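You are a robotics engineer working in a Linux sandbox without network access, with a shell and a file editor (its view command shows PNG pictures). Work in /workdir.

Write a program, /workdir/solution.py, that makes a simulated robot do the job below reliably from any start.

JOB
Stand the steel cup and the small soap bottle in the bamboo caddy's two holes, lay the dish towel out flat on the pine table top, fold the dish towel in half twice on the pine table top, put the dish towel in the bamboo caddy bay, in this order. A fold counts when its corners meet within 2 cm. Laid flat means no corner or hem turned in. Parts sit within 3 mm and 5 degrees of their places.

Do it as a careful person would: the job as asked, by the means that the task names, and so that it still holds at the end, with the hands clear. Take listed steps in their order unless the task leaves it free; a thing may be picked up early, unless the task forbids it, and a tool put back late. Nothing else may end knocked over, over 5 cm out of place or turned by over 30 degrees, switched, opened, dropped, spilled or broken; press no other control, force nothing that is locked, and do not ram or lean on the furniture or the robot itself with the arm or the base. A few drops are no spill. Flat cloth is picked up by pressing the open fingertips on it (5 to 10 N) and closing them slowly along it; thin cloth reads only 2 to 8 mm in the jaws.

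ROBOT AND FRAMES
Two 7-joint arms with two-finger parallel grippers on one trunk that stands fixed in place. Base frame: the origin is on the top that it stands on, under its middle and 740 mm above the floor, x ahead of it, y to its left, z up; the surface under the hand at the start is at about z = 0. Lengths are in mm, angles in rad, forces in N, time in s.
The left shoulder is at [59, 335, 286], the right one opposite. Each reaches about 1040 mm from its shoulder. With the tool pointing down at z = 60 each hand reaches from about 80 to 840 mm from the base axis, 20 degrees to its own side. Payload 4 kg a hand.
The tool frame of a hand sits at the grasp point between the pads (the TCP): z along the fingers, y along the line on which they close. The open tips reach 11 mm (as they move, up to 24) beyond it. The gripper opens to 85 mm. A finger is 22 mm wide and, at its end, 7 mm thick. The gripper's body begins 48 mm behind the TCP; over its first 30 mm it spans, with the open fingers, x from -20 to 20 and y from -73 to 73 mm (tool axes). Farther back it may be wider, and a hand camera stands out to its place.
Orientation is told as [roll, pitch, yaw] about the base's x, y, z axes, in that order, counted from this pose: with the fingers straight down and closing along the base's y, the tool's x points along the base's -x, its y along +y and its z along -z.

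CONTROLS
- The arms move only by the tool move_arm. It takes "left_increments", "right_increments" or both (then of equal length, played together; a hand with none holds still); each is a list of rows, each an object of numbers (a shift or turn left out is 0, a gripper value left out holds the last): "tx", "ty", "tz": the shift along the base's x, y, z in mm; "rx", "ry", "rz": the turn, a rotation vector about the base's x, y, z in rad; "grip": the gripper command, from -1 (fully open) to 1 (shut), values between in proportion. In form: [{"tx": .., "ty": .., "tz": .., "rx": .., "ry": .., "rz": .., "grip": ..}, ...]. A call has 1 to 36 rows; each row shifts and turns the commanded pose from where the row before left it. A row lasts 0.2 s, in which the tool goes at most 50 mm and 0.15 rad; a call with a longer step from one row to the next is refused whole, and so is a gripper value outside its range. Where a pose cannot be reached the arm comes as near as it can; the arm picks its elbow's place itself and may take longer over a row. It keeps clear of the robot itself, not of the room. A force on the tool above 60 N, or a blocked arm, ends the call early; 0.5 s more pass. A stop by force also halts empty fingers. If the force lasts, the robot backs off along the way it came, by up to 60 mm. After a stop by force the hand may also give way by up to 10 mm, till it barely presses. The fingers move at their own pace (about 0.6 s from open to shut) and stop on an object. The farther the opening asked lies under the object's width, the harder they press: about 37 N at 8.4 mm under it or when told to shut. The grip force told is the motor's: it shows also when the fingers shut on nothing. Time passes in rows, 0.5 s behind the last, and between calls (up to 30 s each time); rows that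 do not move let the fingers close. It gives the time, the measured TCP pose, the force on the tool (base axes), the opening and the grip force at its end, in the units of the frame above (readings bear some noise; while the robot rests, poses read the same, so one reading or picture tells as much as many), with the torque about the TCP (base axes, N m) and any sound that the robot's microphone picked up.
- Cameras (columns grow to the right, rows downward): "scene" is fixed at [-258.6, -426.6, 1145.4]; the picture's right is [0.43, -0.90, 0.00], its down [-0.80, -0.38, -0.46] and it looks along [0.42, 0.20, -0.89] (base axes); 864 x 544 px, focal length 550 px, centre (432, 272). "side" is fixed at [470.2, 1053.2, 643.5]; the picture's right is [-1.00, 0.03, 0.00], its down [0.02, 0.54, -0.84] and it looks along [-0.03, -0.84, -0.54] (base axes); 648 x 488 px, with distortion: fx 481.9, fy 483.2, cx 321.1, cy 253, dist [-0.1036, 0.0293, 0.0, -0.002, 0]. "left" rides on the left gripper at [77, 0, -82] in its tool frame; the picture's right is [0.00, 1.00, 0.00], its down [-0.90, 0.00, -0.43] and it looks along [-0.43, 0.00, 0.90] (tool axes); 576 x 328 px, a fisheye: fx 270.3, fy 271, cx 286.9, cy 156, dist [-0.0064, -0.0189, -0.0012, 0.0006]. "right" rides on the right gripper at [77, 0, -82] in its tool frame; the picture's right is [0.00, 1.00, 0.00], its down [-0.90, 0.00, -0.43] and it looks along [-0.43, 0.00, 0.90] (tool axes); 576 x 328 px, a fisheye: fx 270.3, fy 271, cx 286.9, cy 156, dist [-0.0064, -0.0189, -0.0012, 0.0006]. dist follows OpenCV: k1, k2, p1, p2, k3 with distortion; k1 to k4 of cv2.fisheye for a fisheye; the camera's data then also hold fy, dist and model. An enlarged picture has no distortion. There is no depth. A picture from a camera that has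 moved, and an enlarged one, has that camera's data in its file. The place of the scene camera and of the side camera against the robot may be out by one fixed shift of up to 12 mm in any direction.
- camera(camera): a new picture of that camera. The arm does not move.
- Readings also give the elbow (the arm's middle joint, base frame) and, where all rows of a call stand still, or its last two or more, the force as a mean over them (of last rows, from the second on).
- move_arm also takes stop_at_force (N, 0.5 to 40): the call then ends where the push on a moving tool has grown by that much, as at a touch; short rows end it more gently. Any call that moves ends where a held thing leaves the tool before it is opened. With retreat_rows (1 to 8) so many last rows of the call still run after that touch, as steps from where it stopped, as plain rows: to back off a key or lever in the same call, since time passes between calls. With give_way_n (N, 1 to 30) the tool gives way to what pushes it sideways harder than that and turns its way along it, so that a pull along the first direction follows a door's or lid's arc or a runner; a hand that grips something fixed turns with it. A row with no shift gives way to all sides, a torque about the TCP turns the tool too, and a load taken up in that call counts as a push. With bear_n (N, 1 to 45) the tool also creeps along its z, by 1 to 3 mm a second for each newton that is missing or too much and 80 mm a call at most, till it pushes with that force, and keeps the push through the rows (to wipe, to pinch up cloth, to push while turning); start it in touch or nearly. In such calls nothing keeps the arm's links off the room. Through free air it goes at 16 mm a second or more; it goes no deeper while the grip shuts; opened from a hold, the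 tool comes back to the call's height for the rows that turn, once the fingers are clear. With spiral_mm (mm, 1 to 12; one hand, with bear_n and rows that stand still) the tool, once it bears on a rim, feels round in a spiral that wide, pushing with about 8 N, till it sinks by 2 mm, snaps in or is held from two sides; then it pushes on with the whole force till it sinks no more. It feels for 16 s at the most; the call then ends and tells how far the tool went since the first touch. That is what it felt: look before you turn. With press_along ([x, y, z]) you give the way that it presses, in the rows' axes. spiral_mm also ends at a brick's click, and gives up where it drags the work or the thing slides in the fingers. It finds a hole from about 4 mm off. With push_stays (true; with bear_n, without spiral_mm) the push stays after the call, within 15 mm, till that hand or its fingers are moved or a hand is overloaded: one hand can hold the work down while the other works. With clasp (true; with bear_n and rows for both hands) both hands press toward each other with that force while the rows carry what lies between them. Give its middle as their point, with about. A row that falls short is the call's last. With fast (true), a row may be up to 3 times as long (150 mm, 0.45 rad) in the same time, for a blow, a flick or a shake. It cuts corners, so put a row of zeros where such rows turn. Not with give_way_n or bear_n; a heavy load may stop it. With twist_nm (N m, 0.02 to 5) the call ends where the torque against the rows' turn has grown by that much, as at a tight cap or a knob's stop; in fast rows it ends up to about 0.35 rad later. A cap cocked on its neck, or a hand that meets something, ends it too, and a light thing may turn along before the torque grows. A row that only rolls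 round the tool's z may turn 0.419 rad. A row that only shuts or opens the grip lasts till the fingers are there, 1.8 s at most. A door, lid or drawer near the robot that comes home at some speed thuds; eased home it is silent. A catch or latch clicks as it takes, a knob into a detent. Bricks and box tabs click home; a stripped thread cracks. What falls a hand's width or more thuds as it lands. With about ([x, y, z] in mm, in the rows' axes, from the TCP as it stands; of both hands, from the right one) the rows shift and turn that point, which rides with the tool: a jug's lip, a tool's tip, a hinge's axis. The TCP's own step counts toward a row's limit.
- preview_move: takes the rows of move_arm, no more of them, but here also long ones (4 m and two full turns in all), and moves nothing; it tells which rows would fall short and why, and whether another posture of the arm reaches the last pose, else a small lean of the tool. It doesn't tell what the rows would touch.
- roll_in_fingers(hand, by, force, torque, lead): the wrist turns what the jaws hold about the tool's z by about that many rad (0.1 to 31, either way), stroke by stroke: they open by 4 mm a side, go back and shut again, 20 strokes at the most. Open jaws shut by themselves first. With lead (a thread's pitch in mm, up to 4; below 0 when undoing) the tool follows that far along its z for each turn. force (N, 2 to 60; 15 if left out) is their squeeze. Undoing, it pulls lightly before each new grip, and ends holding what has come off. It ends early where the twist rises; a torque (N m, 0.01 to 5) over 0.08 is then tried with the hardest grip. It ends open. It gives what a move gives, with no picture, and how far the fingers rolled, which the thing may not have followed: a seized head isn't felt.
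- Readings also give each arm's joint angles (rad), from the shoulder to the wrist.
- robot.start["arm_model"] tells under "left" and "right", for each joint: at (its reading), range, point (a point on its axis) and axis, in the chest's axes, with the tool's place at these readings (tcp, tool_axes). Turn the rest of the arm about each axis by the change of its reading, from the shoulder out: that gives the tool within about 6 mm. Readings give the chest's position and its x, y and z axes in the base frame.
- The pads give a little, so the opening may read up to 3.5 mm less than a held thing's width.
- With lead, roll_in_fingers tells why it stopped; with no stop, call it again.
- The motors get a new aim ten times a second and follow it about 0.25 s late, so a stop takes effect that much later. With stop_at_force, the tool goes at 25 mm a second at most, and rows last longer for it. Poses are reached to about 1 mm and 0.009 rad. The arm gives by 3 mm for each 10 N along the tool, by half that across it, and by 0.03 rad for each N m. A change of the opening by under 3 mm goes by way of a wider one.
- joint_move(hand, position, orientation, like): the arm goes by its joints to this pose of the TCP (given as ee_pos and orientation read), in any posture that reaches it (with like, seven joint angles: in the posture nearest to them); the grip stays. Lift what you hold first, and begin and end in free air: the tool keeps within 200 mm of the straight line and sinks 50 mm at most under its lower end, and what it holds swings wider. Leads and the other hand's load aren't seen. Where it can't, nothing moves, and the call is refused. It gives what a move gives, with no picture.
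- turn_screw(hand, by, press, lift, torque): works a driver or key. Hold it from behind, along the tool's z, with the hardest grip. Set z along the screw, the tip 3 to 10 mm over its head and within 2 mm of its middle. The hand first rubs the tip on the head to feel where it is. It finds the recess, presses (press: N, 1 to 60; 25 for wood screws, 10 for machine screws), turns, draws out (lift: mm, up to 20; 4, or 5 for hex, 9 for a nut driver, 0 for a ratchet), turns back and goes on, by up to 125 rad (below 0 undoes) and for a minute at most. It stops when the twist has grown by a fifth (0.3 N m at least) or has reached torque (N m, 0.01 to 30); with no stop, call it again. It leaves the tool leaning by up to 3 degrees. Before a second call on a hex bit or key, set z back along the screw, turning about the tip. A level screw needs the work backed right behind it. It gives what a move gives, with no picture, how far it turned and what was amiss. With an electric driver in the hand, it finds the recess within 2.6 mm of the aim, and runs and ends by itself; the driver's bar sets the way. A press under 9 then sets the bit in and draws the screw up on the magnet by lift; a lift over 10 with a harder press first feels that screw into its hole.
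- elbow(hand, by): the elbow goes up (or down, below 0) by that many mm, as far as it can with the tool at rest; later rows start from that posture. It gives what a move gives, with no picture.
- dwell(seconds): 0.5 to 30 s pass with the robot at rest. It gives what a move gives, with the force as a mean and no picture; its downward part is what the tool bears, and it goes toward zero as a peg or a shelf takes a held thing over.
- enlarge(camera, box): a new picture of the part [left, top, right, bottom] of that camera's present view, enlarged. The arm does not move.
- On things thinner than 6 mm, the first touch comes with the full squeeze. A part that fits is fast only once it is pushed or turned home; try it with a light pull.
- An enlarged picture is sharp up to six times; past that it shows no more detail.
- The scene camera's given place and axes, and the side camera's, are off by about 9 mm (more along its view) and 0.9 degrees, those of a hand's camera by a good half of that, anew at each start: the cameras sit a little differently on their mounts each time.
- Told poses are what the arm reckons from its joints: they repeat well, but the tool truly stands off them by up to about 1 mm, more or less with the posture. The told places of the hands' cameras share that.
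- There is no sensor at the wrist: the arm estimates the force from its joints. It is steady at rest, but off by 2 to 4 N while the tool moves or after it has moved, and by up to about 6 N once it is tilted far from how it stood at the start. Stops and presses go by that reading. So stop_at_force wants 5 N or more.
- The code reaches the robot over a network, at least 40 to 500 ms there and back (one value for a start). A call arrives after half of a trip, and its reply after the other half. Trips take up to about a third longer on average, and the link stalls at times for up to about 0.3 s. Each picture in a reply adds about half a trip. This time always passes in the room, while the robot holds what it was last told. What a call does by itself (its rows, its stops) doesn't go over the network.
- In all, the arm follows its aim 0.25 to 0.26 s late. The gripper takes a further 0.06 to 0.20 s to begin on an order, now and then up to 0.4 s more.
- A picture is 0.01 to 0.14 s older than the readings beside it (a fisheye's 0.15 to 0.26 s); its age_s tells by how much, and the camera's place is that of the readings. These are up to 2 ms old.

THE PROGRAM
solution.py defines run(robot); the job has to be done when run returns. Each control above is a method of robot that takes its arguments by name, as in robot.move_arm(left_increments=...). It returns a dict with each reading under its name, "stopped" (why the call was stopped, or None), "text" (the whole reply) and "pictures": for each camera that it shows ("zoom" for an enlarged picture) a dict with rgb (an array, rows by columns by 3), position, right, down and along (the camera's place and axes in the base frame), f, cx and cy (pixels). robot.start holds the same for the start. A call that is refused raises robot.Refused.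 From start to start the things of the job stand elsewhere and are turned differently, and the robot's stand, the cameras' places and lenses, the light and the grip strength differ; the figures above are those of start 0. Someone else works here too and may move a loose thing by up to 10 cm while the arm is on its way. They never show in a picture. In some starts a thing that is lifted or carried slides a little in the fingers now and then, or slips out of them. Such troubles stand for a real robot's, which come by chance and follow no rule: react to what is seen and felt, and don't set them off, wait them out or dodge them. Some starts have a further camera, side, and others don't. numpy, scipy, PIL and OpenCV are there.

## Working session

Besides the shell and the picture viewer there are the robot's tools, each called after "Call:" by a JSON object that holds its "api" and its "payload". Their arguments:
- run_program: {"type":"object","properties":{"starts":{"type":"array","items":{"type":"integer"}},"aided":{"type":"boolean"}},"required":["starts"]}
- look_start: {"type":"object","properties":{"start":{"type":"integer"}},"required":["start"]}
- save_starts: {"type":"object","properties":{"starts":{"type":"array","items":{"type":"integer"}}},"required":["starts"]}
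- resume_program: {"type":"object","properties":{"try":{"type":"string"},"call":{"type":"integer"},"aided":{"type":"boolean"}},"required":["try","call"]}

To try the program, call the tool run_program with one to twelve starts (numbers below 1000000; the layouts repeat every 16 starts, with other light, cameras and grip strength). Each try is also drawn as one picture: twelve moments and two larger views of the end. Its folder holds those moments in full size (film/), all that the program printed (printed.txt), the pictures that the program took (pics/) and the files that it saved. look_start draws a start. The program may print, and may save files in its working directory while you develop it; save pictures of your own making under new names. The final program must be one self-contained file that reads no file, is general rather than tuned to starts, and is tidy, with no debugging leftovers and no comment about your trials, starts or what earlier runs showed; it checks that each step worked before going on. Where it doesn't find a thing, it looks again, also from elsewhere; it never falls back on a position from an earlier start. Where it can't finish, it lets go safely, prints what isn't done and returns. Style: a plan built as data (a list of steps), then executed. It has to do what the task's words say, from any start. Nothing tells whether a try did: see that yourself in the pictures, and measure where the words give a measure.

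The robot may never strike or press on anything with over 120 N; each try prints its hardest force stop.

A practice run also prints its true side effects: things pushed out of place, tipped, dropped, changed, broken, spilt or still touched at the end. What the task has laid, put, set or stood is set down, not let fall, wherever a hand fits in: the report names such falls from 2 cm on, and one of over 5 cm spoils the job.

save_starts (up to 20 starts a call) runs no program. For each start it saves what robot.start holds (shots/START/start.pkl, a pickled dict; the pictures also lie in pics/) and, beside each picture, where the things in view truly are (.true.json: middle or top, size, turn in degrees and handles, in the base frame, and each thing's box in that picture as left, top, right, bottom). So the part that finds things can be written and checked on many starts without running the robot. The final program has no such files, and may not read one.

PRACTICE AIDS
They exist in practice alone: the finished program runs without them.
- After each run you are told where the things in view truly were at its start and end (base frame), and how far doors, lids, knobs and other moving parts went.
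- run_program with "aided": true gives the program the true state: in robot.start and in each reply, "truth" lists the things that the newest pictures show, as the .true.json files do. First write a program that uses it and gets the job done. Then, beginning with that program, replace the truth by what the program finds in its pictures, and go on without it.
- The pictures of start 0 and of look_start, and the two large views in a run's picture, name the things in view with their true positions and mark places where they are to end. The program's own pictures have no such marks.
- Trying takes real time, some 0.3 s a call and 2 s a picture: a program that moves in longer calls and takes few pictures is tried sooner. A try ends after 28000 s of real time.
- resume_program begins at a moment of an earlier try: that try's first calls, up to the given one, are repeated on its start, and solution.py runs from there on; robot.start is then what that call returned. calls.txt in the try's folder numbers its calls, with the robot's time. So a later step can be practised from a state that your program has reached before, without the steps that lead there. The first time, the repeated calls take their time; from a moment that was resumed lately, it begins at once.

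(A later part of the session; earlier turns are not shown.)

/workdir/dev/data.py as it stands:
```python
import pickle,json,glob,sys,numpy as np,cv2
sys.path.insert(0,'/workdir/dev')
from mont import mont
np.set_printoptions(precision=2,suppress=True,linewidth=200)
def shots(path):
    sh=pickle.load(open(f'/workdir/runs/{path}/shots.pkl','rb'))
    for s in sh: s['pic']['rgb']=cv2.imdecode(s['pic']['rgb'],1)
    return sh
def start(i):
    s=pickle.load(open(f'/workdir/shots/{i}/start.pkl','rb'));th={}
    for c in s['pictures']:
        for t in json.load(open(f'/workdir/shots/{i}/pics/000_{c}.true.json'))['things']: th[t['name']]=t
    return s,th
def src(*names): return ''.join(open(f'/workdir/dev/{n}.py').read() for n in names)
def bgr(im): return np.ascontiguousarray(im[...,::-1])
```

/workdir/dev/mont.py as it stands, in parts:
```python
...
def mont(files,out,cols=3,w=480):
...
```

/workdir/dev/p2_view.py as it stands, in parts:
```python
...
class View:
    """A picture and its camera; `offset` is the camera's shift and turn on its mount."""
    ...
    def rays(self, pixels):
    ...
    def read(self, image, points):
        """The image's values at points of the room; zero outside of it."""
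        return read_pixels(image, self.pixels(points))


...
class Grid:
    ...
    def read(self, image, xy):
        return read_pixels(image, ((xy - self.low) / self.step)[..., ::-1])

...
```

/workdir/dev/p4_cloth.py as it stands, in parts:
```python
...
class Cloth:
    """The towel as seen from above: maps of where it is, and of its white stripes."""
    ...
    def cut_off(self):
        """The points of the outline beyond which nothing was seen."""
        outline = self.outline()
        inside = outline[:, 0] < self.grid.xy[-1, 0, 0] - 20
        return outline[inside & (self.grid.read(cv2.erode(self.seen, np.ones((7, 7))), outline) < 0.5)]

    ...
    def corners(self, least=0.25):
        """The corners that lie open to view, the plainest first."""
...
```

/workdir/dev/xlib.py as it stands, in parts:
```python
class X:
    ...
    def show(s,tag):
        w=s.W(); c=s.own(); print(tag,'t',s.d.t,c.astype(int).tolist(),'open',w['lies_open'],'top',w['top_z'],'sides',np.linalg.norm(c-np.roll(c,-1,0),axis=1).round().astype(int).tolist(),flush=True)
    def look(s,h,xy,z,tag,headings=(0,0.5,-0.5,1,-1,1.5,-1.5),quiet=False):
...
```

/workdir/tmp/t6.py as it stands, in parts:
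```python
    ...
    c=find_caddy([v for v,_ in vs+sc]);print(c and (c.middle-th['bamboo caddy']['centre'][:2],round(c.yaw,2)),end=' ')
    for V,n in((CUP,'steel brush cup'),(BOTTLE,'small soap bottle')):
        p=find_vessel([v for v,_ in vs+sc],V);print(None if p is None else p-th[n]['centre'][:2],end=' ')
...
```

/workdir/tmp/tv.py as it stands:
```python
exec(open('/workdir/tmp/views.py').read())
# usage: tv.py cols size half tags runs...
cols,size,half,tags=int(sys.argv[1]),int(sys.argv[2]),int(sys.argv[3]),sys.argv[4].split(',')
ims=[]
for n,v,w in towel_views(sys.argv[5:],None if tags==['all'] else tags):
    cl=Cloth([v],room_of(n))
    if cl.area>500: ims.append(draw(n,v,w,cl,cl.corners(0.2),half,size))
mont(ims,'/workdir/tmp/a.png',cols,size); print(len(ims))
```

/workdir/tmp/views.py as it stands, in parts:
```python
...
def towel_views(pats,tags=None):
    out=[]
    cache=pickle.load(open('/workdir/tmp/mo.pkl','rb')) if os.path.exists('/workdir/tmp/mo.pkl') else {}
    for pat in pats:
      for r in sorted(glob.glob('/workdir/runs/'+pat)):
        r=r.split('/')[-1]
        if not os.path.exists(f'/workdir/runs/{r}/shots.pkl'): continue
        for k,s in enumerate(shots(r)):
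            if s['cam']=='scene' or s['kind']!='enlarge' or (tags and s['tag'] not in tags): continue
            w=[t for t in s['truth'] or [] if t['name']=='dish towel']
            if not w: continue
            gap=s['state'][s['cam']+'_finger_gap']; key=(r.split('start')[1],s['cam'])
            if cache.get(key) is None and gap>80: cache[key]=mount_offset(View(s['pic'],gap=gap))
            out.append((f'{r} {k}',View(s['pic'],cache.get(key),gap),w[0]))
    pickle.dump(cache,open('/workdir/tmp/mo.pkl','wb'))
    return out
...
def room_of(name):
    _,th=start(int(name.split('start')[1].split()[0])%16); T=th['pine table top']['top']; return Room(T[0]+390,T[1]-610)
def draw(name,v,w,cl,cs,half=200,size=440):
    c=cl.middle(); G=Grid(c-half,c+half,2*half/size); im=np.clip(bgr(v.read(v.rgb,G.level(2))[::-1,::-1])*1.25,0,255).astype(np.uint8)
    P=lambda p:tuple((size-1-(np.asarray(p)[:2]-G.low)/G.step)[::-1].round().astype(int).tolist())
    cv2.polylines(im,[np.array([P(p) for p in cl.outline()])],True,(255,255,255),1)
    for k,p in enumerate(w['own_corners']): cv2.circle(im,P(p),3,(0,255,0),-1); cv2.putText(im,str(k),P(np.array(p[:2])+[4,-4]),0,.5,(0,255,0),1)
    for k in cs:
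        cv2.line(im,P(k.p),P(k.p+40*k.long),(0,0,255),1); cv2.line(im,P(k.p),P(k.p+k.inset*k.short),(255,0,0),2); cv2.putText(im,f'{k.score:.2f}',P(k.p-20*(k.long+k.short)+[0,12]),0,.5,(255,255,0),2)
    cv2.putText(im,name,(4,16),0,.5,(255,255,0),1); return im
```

View /workdir/tmp/a.png

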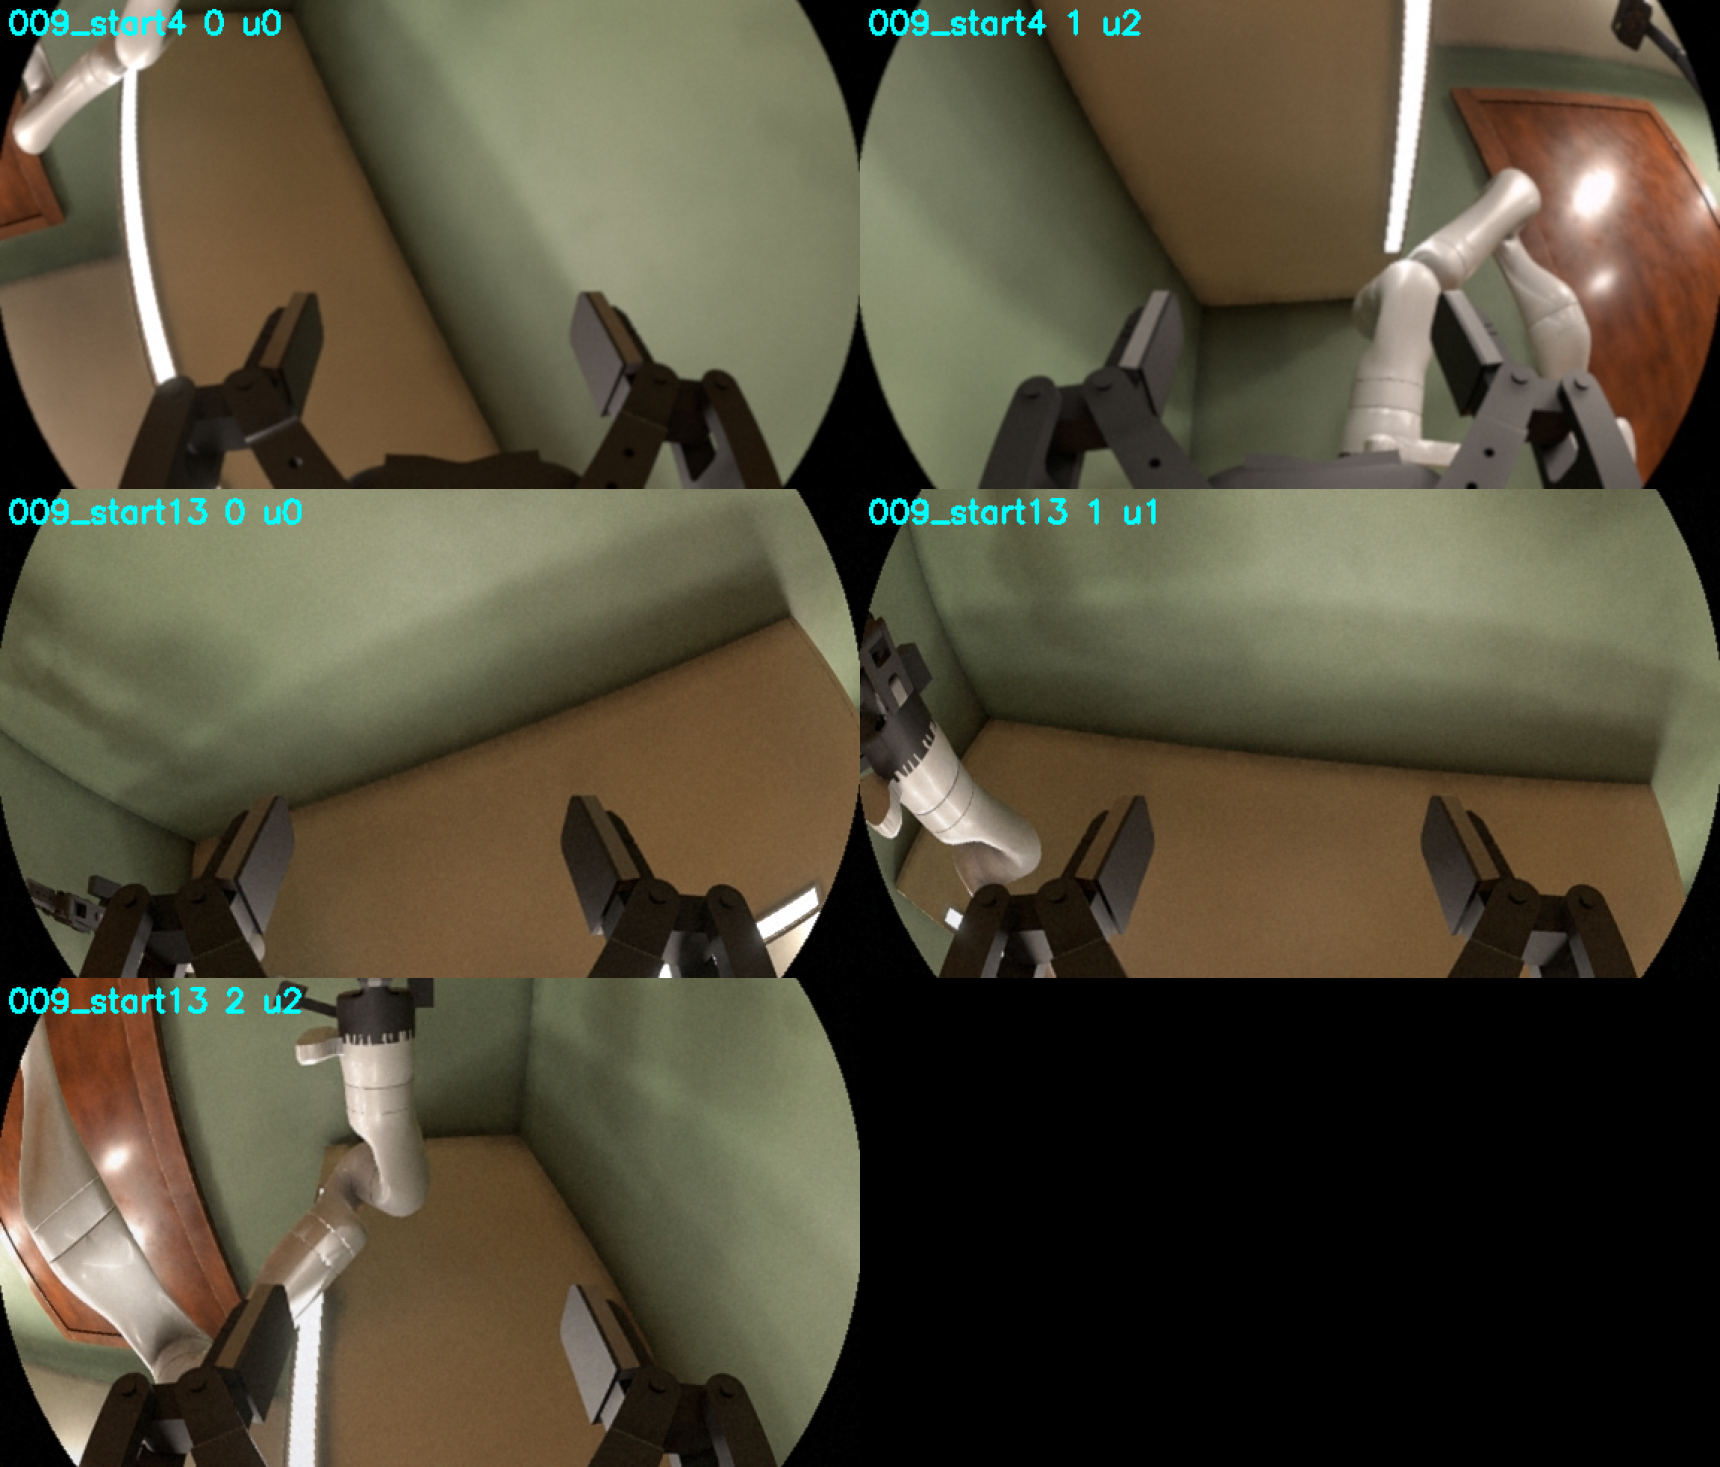

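```bash
cd /workdir; cat > tmp/t17.py <<'E'
exec(open('/workdir/tmp/views.py').read())
import matplotlib
E
cat > tmp/t17.py <<'E'
exec(open('/workdir/tmp/views.py').read())
lines=[]
for r,st in (('009_start4',4),('009_start13',13)):
    _,th=start(st); T=np.array(th['pine table top']['top']); T[2]=0
    for s in shots(r):
        v=View(s['pic'])
        m=(v.rgb.min(-1)>215)&(v.rgb[...,2]>=v.rgb[...,0]-12)
        lab,n=ndimage.label(m)
        for k in range(1,n+1):
            px=np.argwhere(lab==k)[:,::-1]
            if len(px)<40: continue
            d=v.rays(px); a=np.degrees(np.arctan2(d[:,0],d[:,2]))
            print(r,s['tag'],len(px),px.mean(0).round(),'cam',(v.position-T).round(),'ang',np.percentile(a,[3,50,97]).round(1))
# wall / cabinet junction
pts={('009_start4',0):[(320,20),(400,235),(480,410)],('009_start4',1):[(1050-860,40),(1120-860,180),(1195-860,300)],('009_start13',0):[(400,770-489),(600,693-489),(780,622-489)],('009_start13',1):[(1000-860,720-489),(1300-860,757-489),(1640-860,782-489)],('009_start13',2):[(530,1140-978),(590,1240-978)]}
for (r,k),p in pts.items():
    _,th=start(int(r.split('start')[1])); T=np.array(th['pine table top']['top']); T[2]=0
    v=View(shots(r)[k]['pic']); d=v.rays(np.array(p)*576/860); c=v.position-T
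    print(r,k,[(c+dd*(398-c[0])/dd[0]).round().tolist() for dd in d])
E
python3 tmp/t17.py
```

```text
009_start4 u0 2095 [ 93. 154.] cam [ 83. 200. 201.] ang [-6.5 -5.2 -4. ]
009_start4 u0 45 [16. 91.] cam [ 83. 200. 201.] ang [-28.6 -27.5 -26.6]
009_start4 u2 1993 [367.  76.] cam [122. 100. 331.] ang [-17.7 -16.2 -14.7]
009_start4 u2 458 [491. 129.] cam [122. 100. 331.] ang [-53.7 -51.6 -49.4]
009_start4 u2 70 [441. 126.] cam [122. 100. 331.] ang [-40.1 -39.  -38.2]
009_start4 u2 47 [365. 178.] cam [122. 100. 331.] ang [-21.5 -20.3 -18.8]
009_start13 u0 487 [527. 285.] cam [ 83. 200. 200.] ang [-8.2 -6.9 -5.7]
009_start13 u0 75 [541. 292.] cam [ 83. 200. 200.] ang [-11.6 -10.2  -9.5]
009_start13 u0 50 [445. 324.] cam [ 83. 200. 200.] ang [-7.5 -6.7 -5.8]
009_start13 u1 79 [ 62. 288.] cam [ 33.  31. 249.] ang [-2.3 -0.9  0.3]
009_start13 u2 72 [ 77. 121.] cam [122. 100. 329.] ang [-63.3 -62.3 -61.4]
009_start13 u2 61 [ 91. 171.] cam [122. 100. 329.] ang [-52.2 -50.5 -49.1]
009_start13 u2 85 [  5. 179.] cam [122. 100. 329.] ang [-69.6 -67.9 -66.1]
009_start13 u2 79 [ 52. 210.] cam [122. 100. 329.] ang [-57.3 -54.7 -51.4]
009_start13 u2 119 [202. 217.] cam [122. 100. 329.] ang [-19.1 -17.4 -15.2]
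009_start13 u2 1579 [204. 274.] cam [122. 100. 329.] ang [-17.2 -15.5 -14. ]
009_start13 u2 54 [ 50. 321.] cam [122. 100. 329.] ang [-47.8 -46.7 -46.1]
009_start4 0 [[398.0, -432.0, 588.0], [398.0, 8.0, 653.0], [398.0, 280.0, 669.0]]
009_start4 1 [[398.0, -24.0, 709.0], [398.0, -248.0, 701.0], [398.0, -600.0, 697.0]]
009_start13 0 [[398.0, -51.0, 679.0], [398.0, 268.0, 677.0], [398.0, 611.0, 690.0]]
009_start13 1 [[398.0, -583.0, 688.0], [398.0, -7.0, 683.0], [398.0, 603.0, 679.0]]
009_start13 2 [[398.0, -552.0, 667.0], [398.0, -275.0, 682.0]]
```

```bash
cd /workdir; cat > tmp/t18.py <<'E'
exec(open('/workdir/tmp/views.py').read())
for i in range(16):
    _,th=start(i); T=np.array(th['pine table top']['top']); w=th['dish towel']
    print(i,'T',T[:2].round().astype(int).tolist(),'c',np.round(w['centre'][:2]).astype(int).tolist(),np.array(w['own_corners']).astype(int).tolist(),w['lies_open'],'cup',np.round(th['steel brush cup'].get('middle',th['steel brush cup'].get('top')))[:2].astype(int).tolist(),'bot',np.round(th['small soap bottle'].get('middle',th['small soap bottle'].get('top')))[:2].astype(int).tolist())
print(w)
seen={};ims=[]
for n,v,w in towel_views(['008*','007*','006*','005*','004*']):
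    st=int(n.split('start')[1].split()[0])%16
    _,th=start(st)
    if st in seen or np.abs(np.array(w['own_corners'])-th['dish towel']['own_corners']).max()>5: continue
    cl=Cloth([v],room_of(n))
    if cl.area>20000 and len(cl.cut_off())<60: seen[st]=draw(n,v,w,cl,cl.corners(0.15),200,400)
mont([seen[k] for k in sorted(seen)],'/workdir/tmp/a.png',5,400); print(sorted(seen))
E
python3 tmp/t18.py
```

```text
AttributeError: 'NoneType' object has no attribute 'rint'

The above exception was the direct cause of the following exception:

Traceback (most recent call last):
  File "/workdir/tmp/t18.py", line 4, in <module>
    print(i,'T',T[:2].round().astype(int).tolist(),'c',np.round(w['centre'][:2]).astype(int).tolist(),np.array(w['own_corners']).astype(int).tolist(),w['lies_open'],'cup',np.round(th['steel brush cup'].get('middle',th['steel brush cup'].get('top')))[:2].astype(int).tolist(),'bot',np.round(th['small soap bottle'].get('middle',th['small soap bottle'].get('top')))[:2].astype(int).tolist())
                                                                                                                                                                           ~~~~~~~~^^^^^^^^^^^^^^^^^^^^^^^^^^^^^^^^^^^^^^^^^^^^^^^^^^^^^^^^^^^^^^^^^^^^^^
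TypeError: loop of ufunc does not support argument 0 of type NoneType which has no callable rint method
```

View /workdir/tmp/a.png

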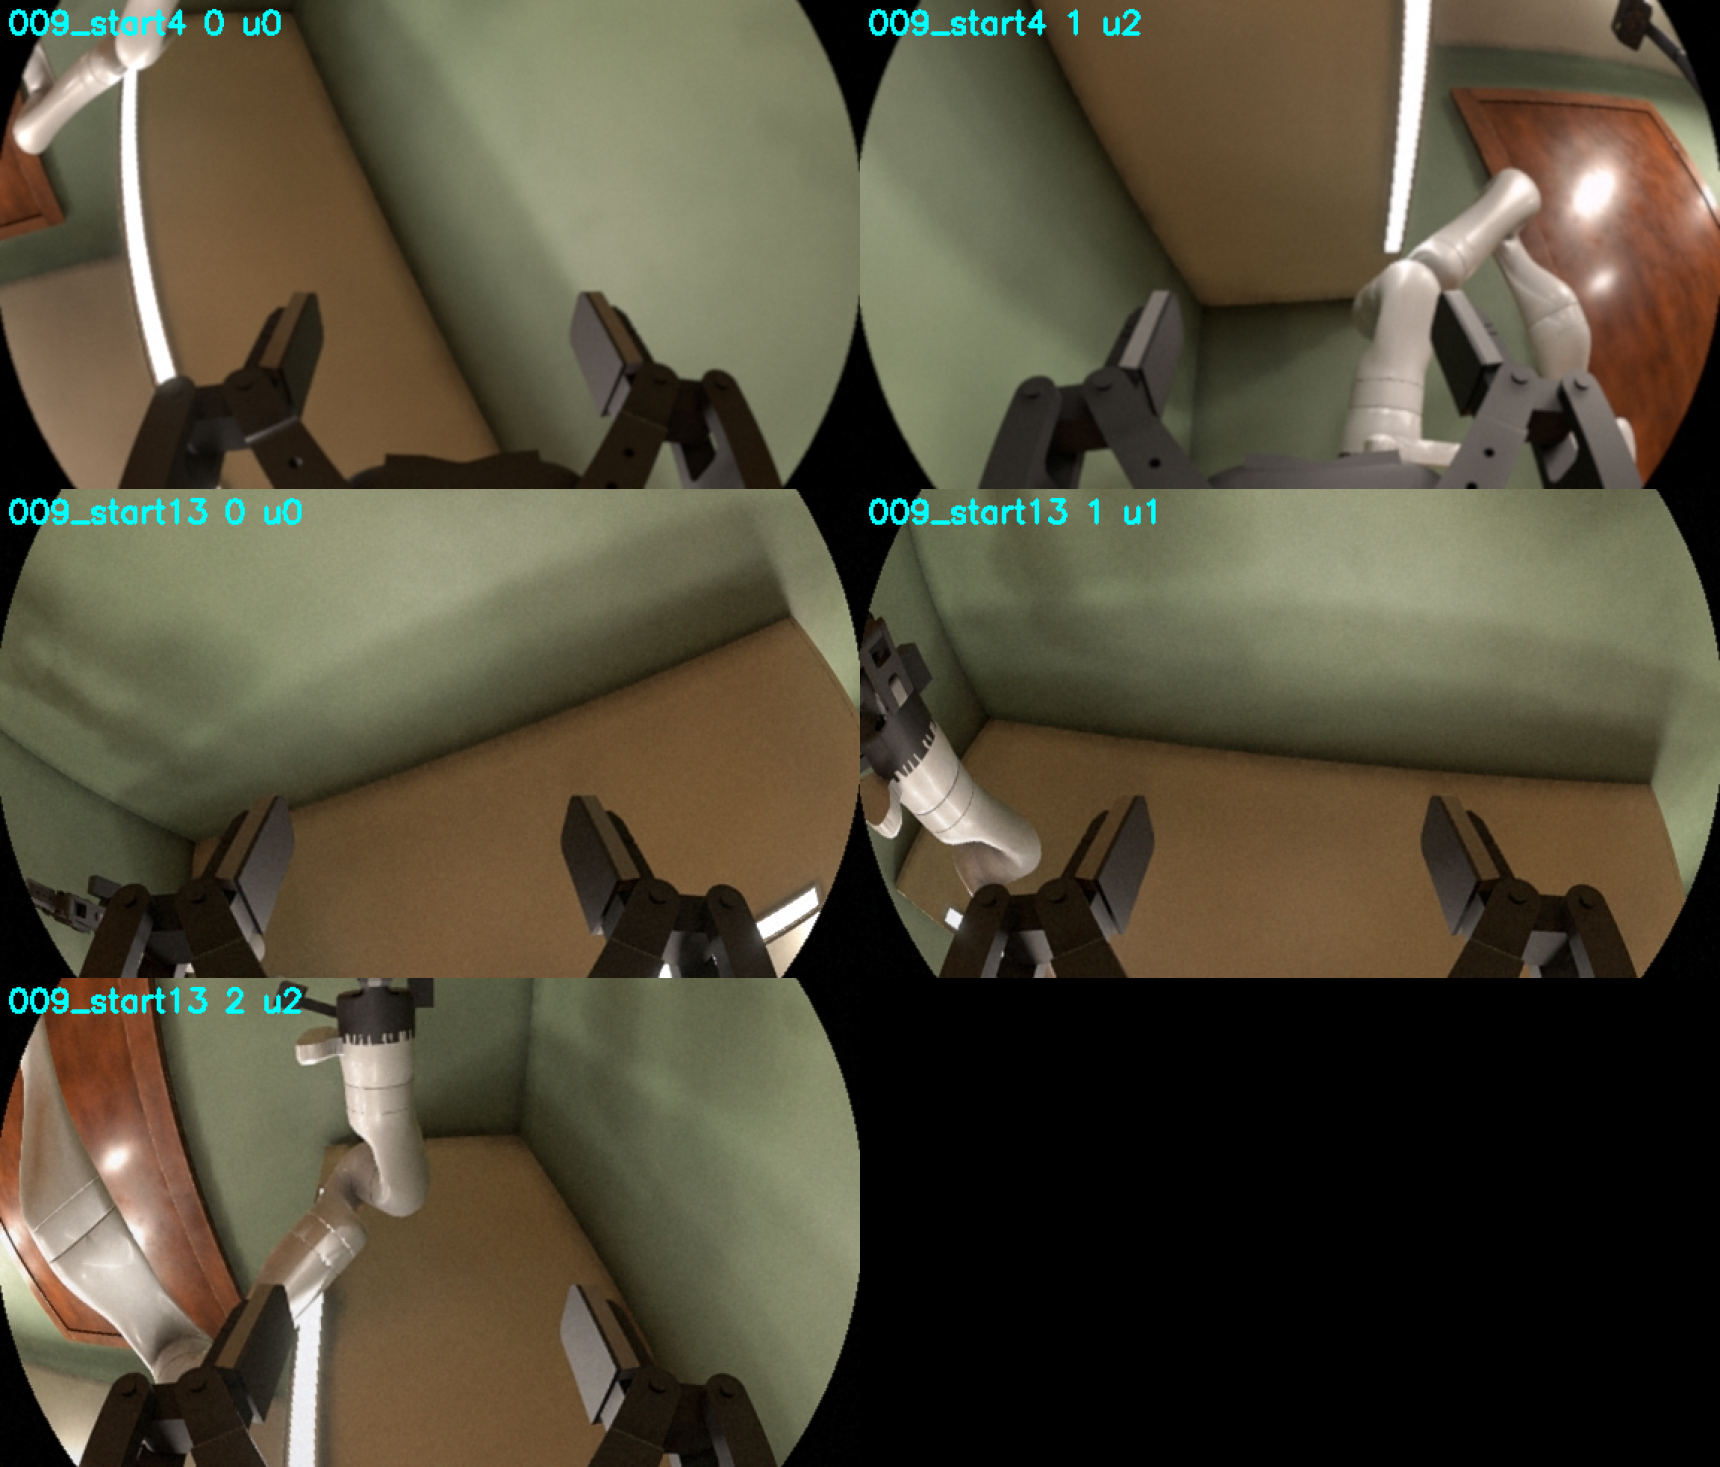

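```bash
cd /workdir; python3 - <<'E'
import re
s=open('tmp/t18.py').read()
s=s.replace("th['steel brush cup'].get('middle',th['steel brush cup'].get('top'))","th['steel brush cup']['centre']").replace("th['small soap bottle'].get('middle',th['small soap bottle'].get('top'))","th['small soap bottle']['centre']")
s=s.replace("print(w)","print(w,th['steel brush cup'])")
open('tmp/t18.py','w').write(s)
E
python3 tmp/t18.py
```

```text
0 T [348, -25] c [457, 392] [[326, 427, 3], [436, 393, 2], [599, 332, 15], [430, 287, 1]] 0.24 cup [531, -520] bot [174, -535]
1 T [348, -125] c [516, 309] [[417, 399, 6], [515, 321, 1], [626, 209, 2], [508, 268, 6]] 0.24 cup [255, -636] bot [391, -652]
2 T [348, -125] c [489, 345] [[371, 369, 2], [468, 346, 1], [609, 317, 2], [500, 234, 1]] 0.2 cup [405, -625] bot [73, -646]
3 T [348, -25] c [429, 356] [[301, 362, 6], [411, 359, 1], [559, 358, 4], [456, 241, 1]] 0.23 cup [450, -506] bot [264, -549]
4 T [298, 75] c [361, 504] [[234, 499, 4], [341, 495, 1], [491, 505, 13], [338, 408, 1]] 0.24 cup [207, -421] bot [376, -436]
5 T [348, -125] c [491, 305] [[368, 355, 2], [486, 304, 1], [605, 238, 3], [468, 216, 1]] 0.22 cup [511, -624] bot [326, -639]
6 T [348, -25] c [428, 367] [[299, 347, 6], [418, 357, 1], [559, 350, 2], [409, 278, 1]] 0.23 cup [312, -553] bot [421, -520]
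7 T [248, -25] c [340, 351] [[250, 429, 4], [339, 354, 1], [435, 242, 2], [289, 250, 1]] 0.22 cup [27, -491] bot [339, -553]
8 T [348, -25] c [453, 336] [[319, 374, 3], [437, 335, 2], [588, 300, 2], [407, 240, 2]] 0.26 cup [456, -514] bot [241, -541]
9 T [298, -175] c [354, 263] [[267, 357, 4], [348, 280, 1], [461, 167, 1], [325, 212, 1]] 0.22 cup [116, -709] bot [87, -630]
10 T [348, -25] c [500, 409] [[367, 424, 4], [493, 410, 2], [641, 384, 4], [450, 324, 2]] 0.26 cup [411, -551] bot [249, -564]
11 T [298, -175] c [374, 259] [[271, 342, 3], [371, 271, 2], [511, 176, 1], [317, 121, 1]] 0.29 cup [53, -721] bot [68, -603]
12 T [348, 75] c [541, 448] [[407, 469, 5], [528, 453, 1], [681, 418, 2], [549, 363, 1]] 0.21 cup [400, -443] bot [196, -406]
13 T [298, -175] c [433, 198] [[332, 275, 1], [429, 205, 1], [572, 125, 1], [436, 136, 1]] 0.25 cup [180, -670] bot [11, -613]
14 T [348, 25] c [415, 440] [[283, 442, 3], [406, 467, 1], [548, 437, 4], [418, 376, 4]] 0.2 cup [190, -455] bot [418, -464]
15 T [348, -25] c [414, 397] [[281, 395, 4], [380, 393, 1], [564, 409, 1], [423, 323, 1]] 0.21 cup [182, -513] bot [444, -543]
{'name': 'dish towel', 'centre': [414.0, 397.0, 24.0], 'corners': [[331.0, 438.0, 48.0], [281.0, 395.0, 4.0], [479.0, 315.0, 2.0], [564.0, 409.0, 1.0]], 'top_z': 75.0, 'own_corners': [[281.0, 395.0, 4.0], [380.0, 393.0, 1.0], [564.0, 409.0, 1.0], [423.0, 323.0, 1.0]], 'lies_open': 0.21, 'box': [211, 306, 360, 363]} {'name': 'steel brush cup', 'centre': [182.0, -513.0, 43.0], 'size': [55.0, 55.0, 85.0], 'yaw': 127.0, 'tilt': 0, 'foot_top_z': [0.0, 85.0], 'box': [414, 189, 432, 216]}
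[0, 1, 2, 4, 5, 7, 8, 9, 11, 12, 13, 14, 15]
```

View /workdir/tmp/a.png

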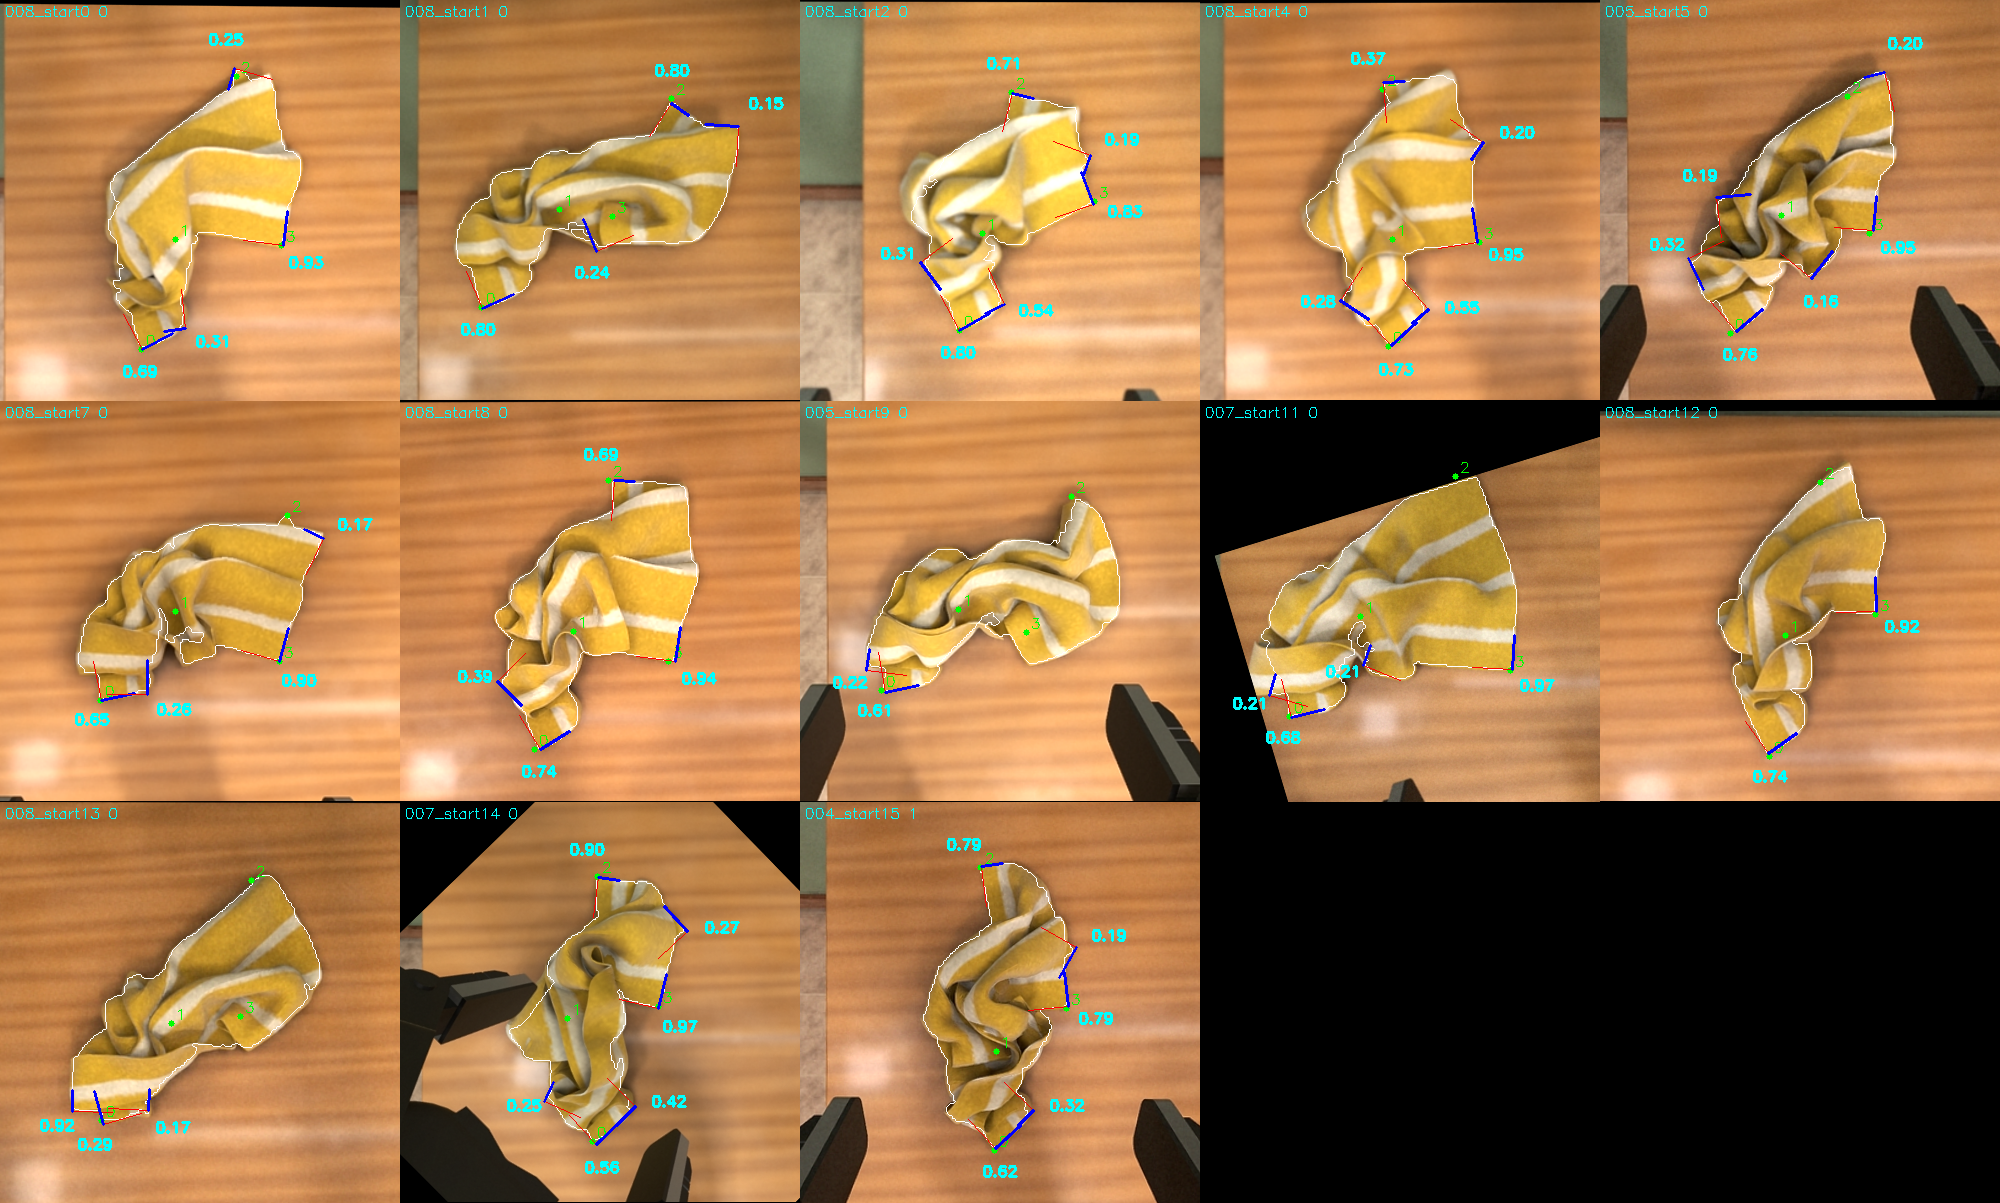

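```bash
cd /workdir; python3 tmp/tv.py 4 500 270 s1,s2,w0 008_start0 008_start8 008_start1 008_start13; grep -h "^s" runs/008_start0/printed.txt runs/008_start8/printed.txt
```

```text
18
s0 t 20.2 [[326, 427, 3], [436, 393, 2], [599, 332, 15], [430, 287, 1]] open 0.24 top 73.0 sides [115, 175, 175, 174]
s1 t 100.7 [[345, 206, 10], [610, 149, 1], [567, -241, 8], [297, -179, 1]] open 0.99 top 10.0 sides [271, 392, 277, 388]
s0 t 11.1 [[319, 374, 3], [437, 335, 2], [588, 300, 2], [407, 240, 2]] open 0.26 top 66.0 sides [124, 155, 191, 160]
s1 t 94.0 [[357, 203, 13], [637, 150, 1], [538, -241, 21], [299, -178, 10]] open 0.9 top 21.0 sides [285, 404, 247, 385]
s2 t 161.5 [[292, 205, 11], [401, 211, 14], [590, -146, 2], [328, -166, 1]] open 0.64 top 21.0 sides [109, 404, 263, 373]
```

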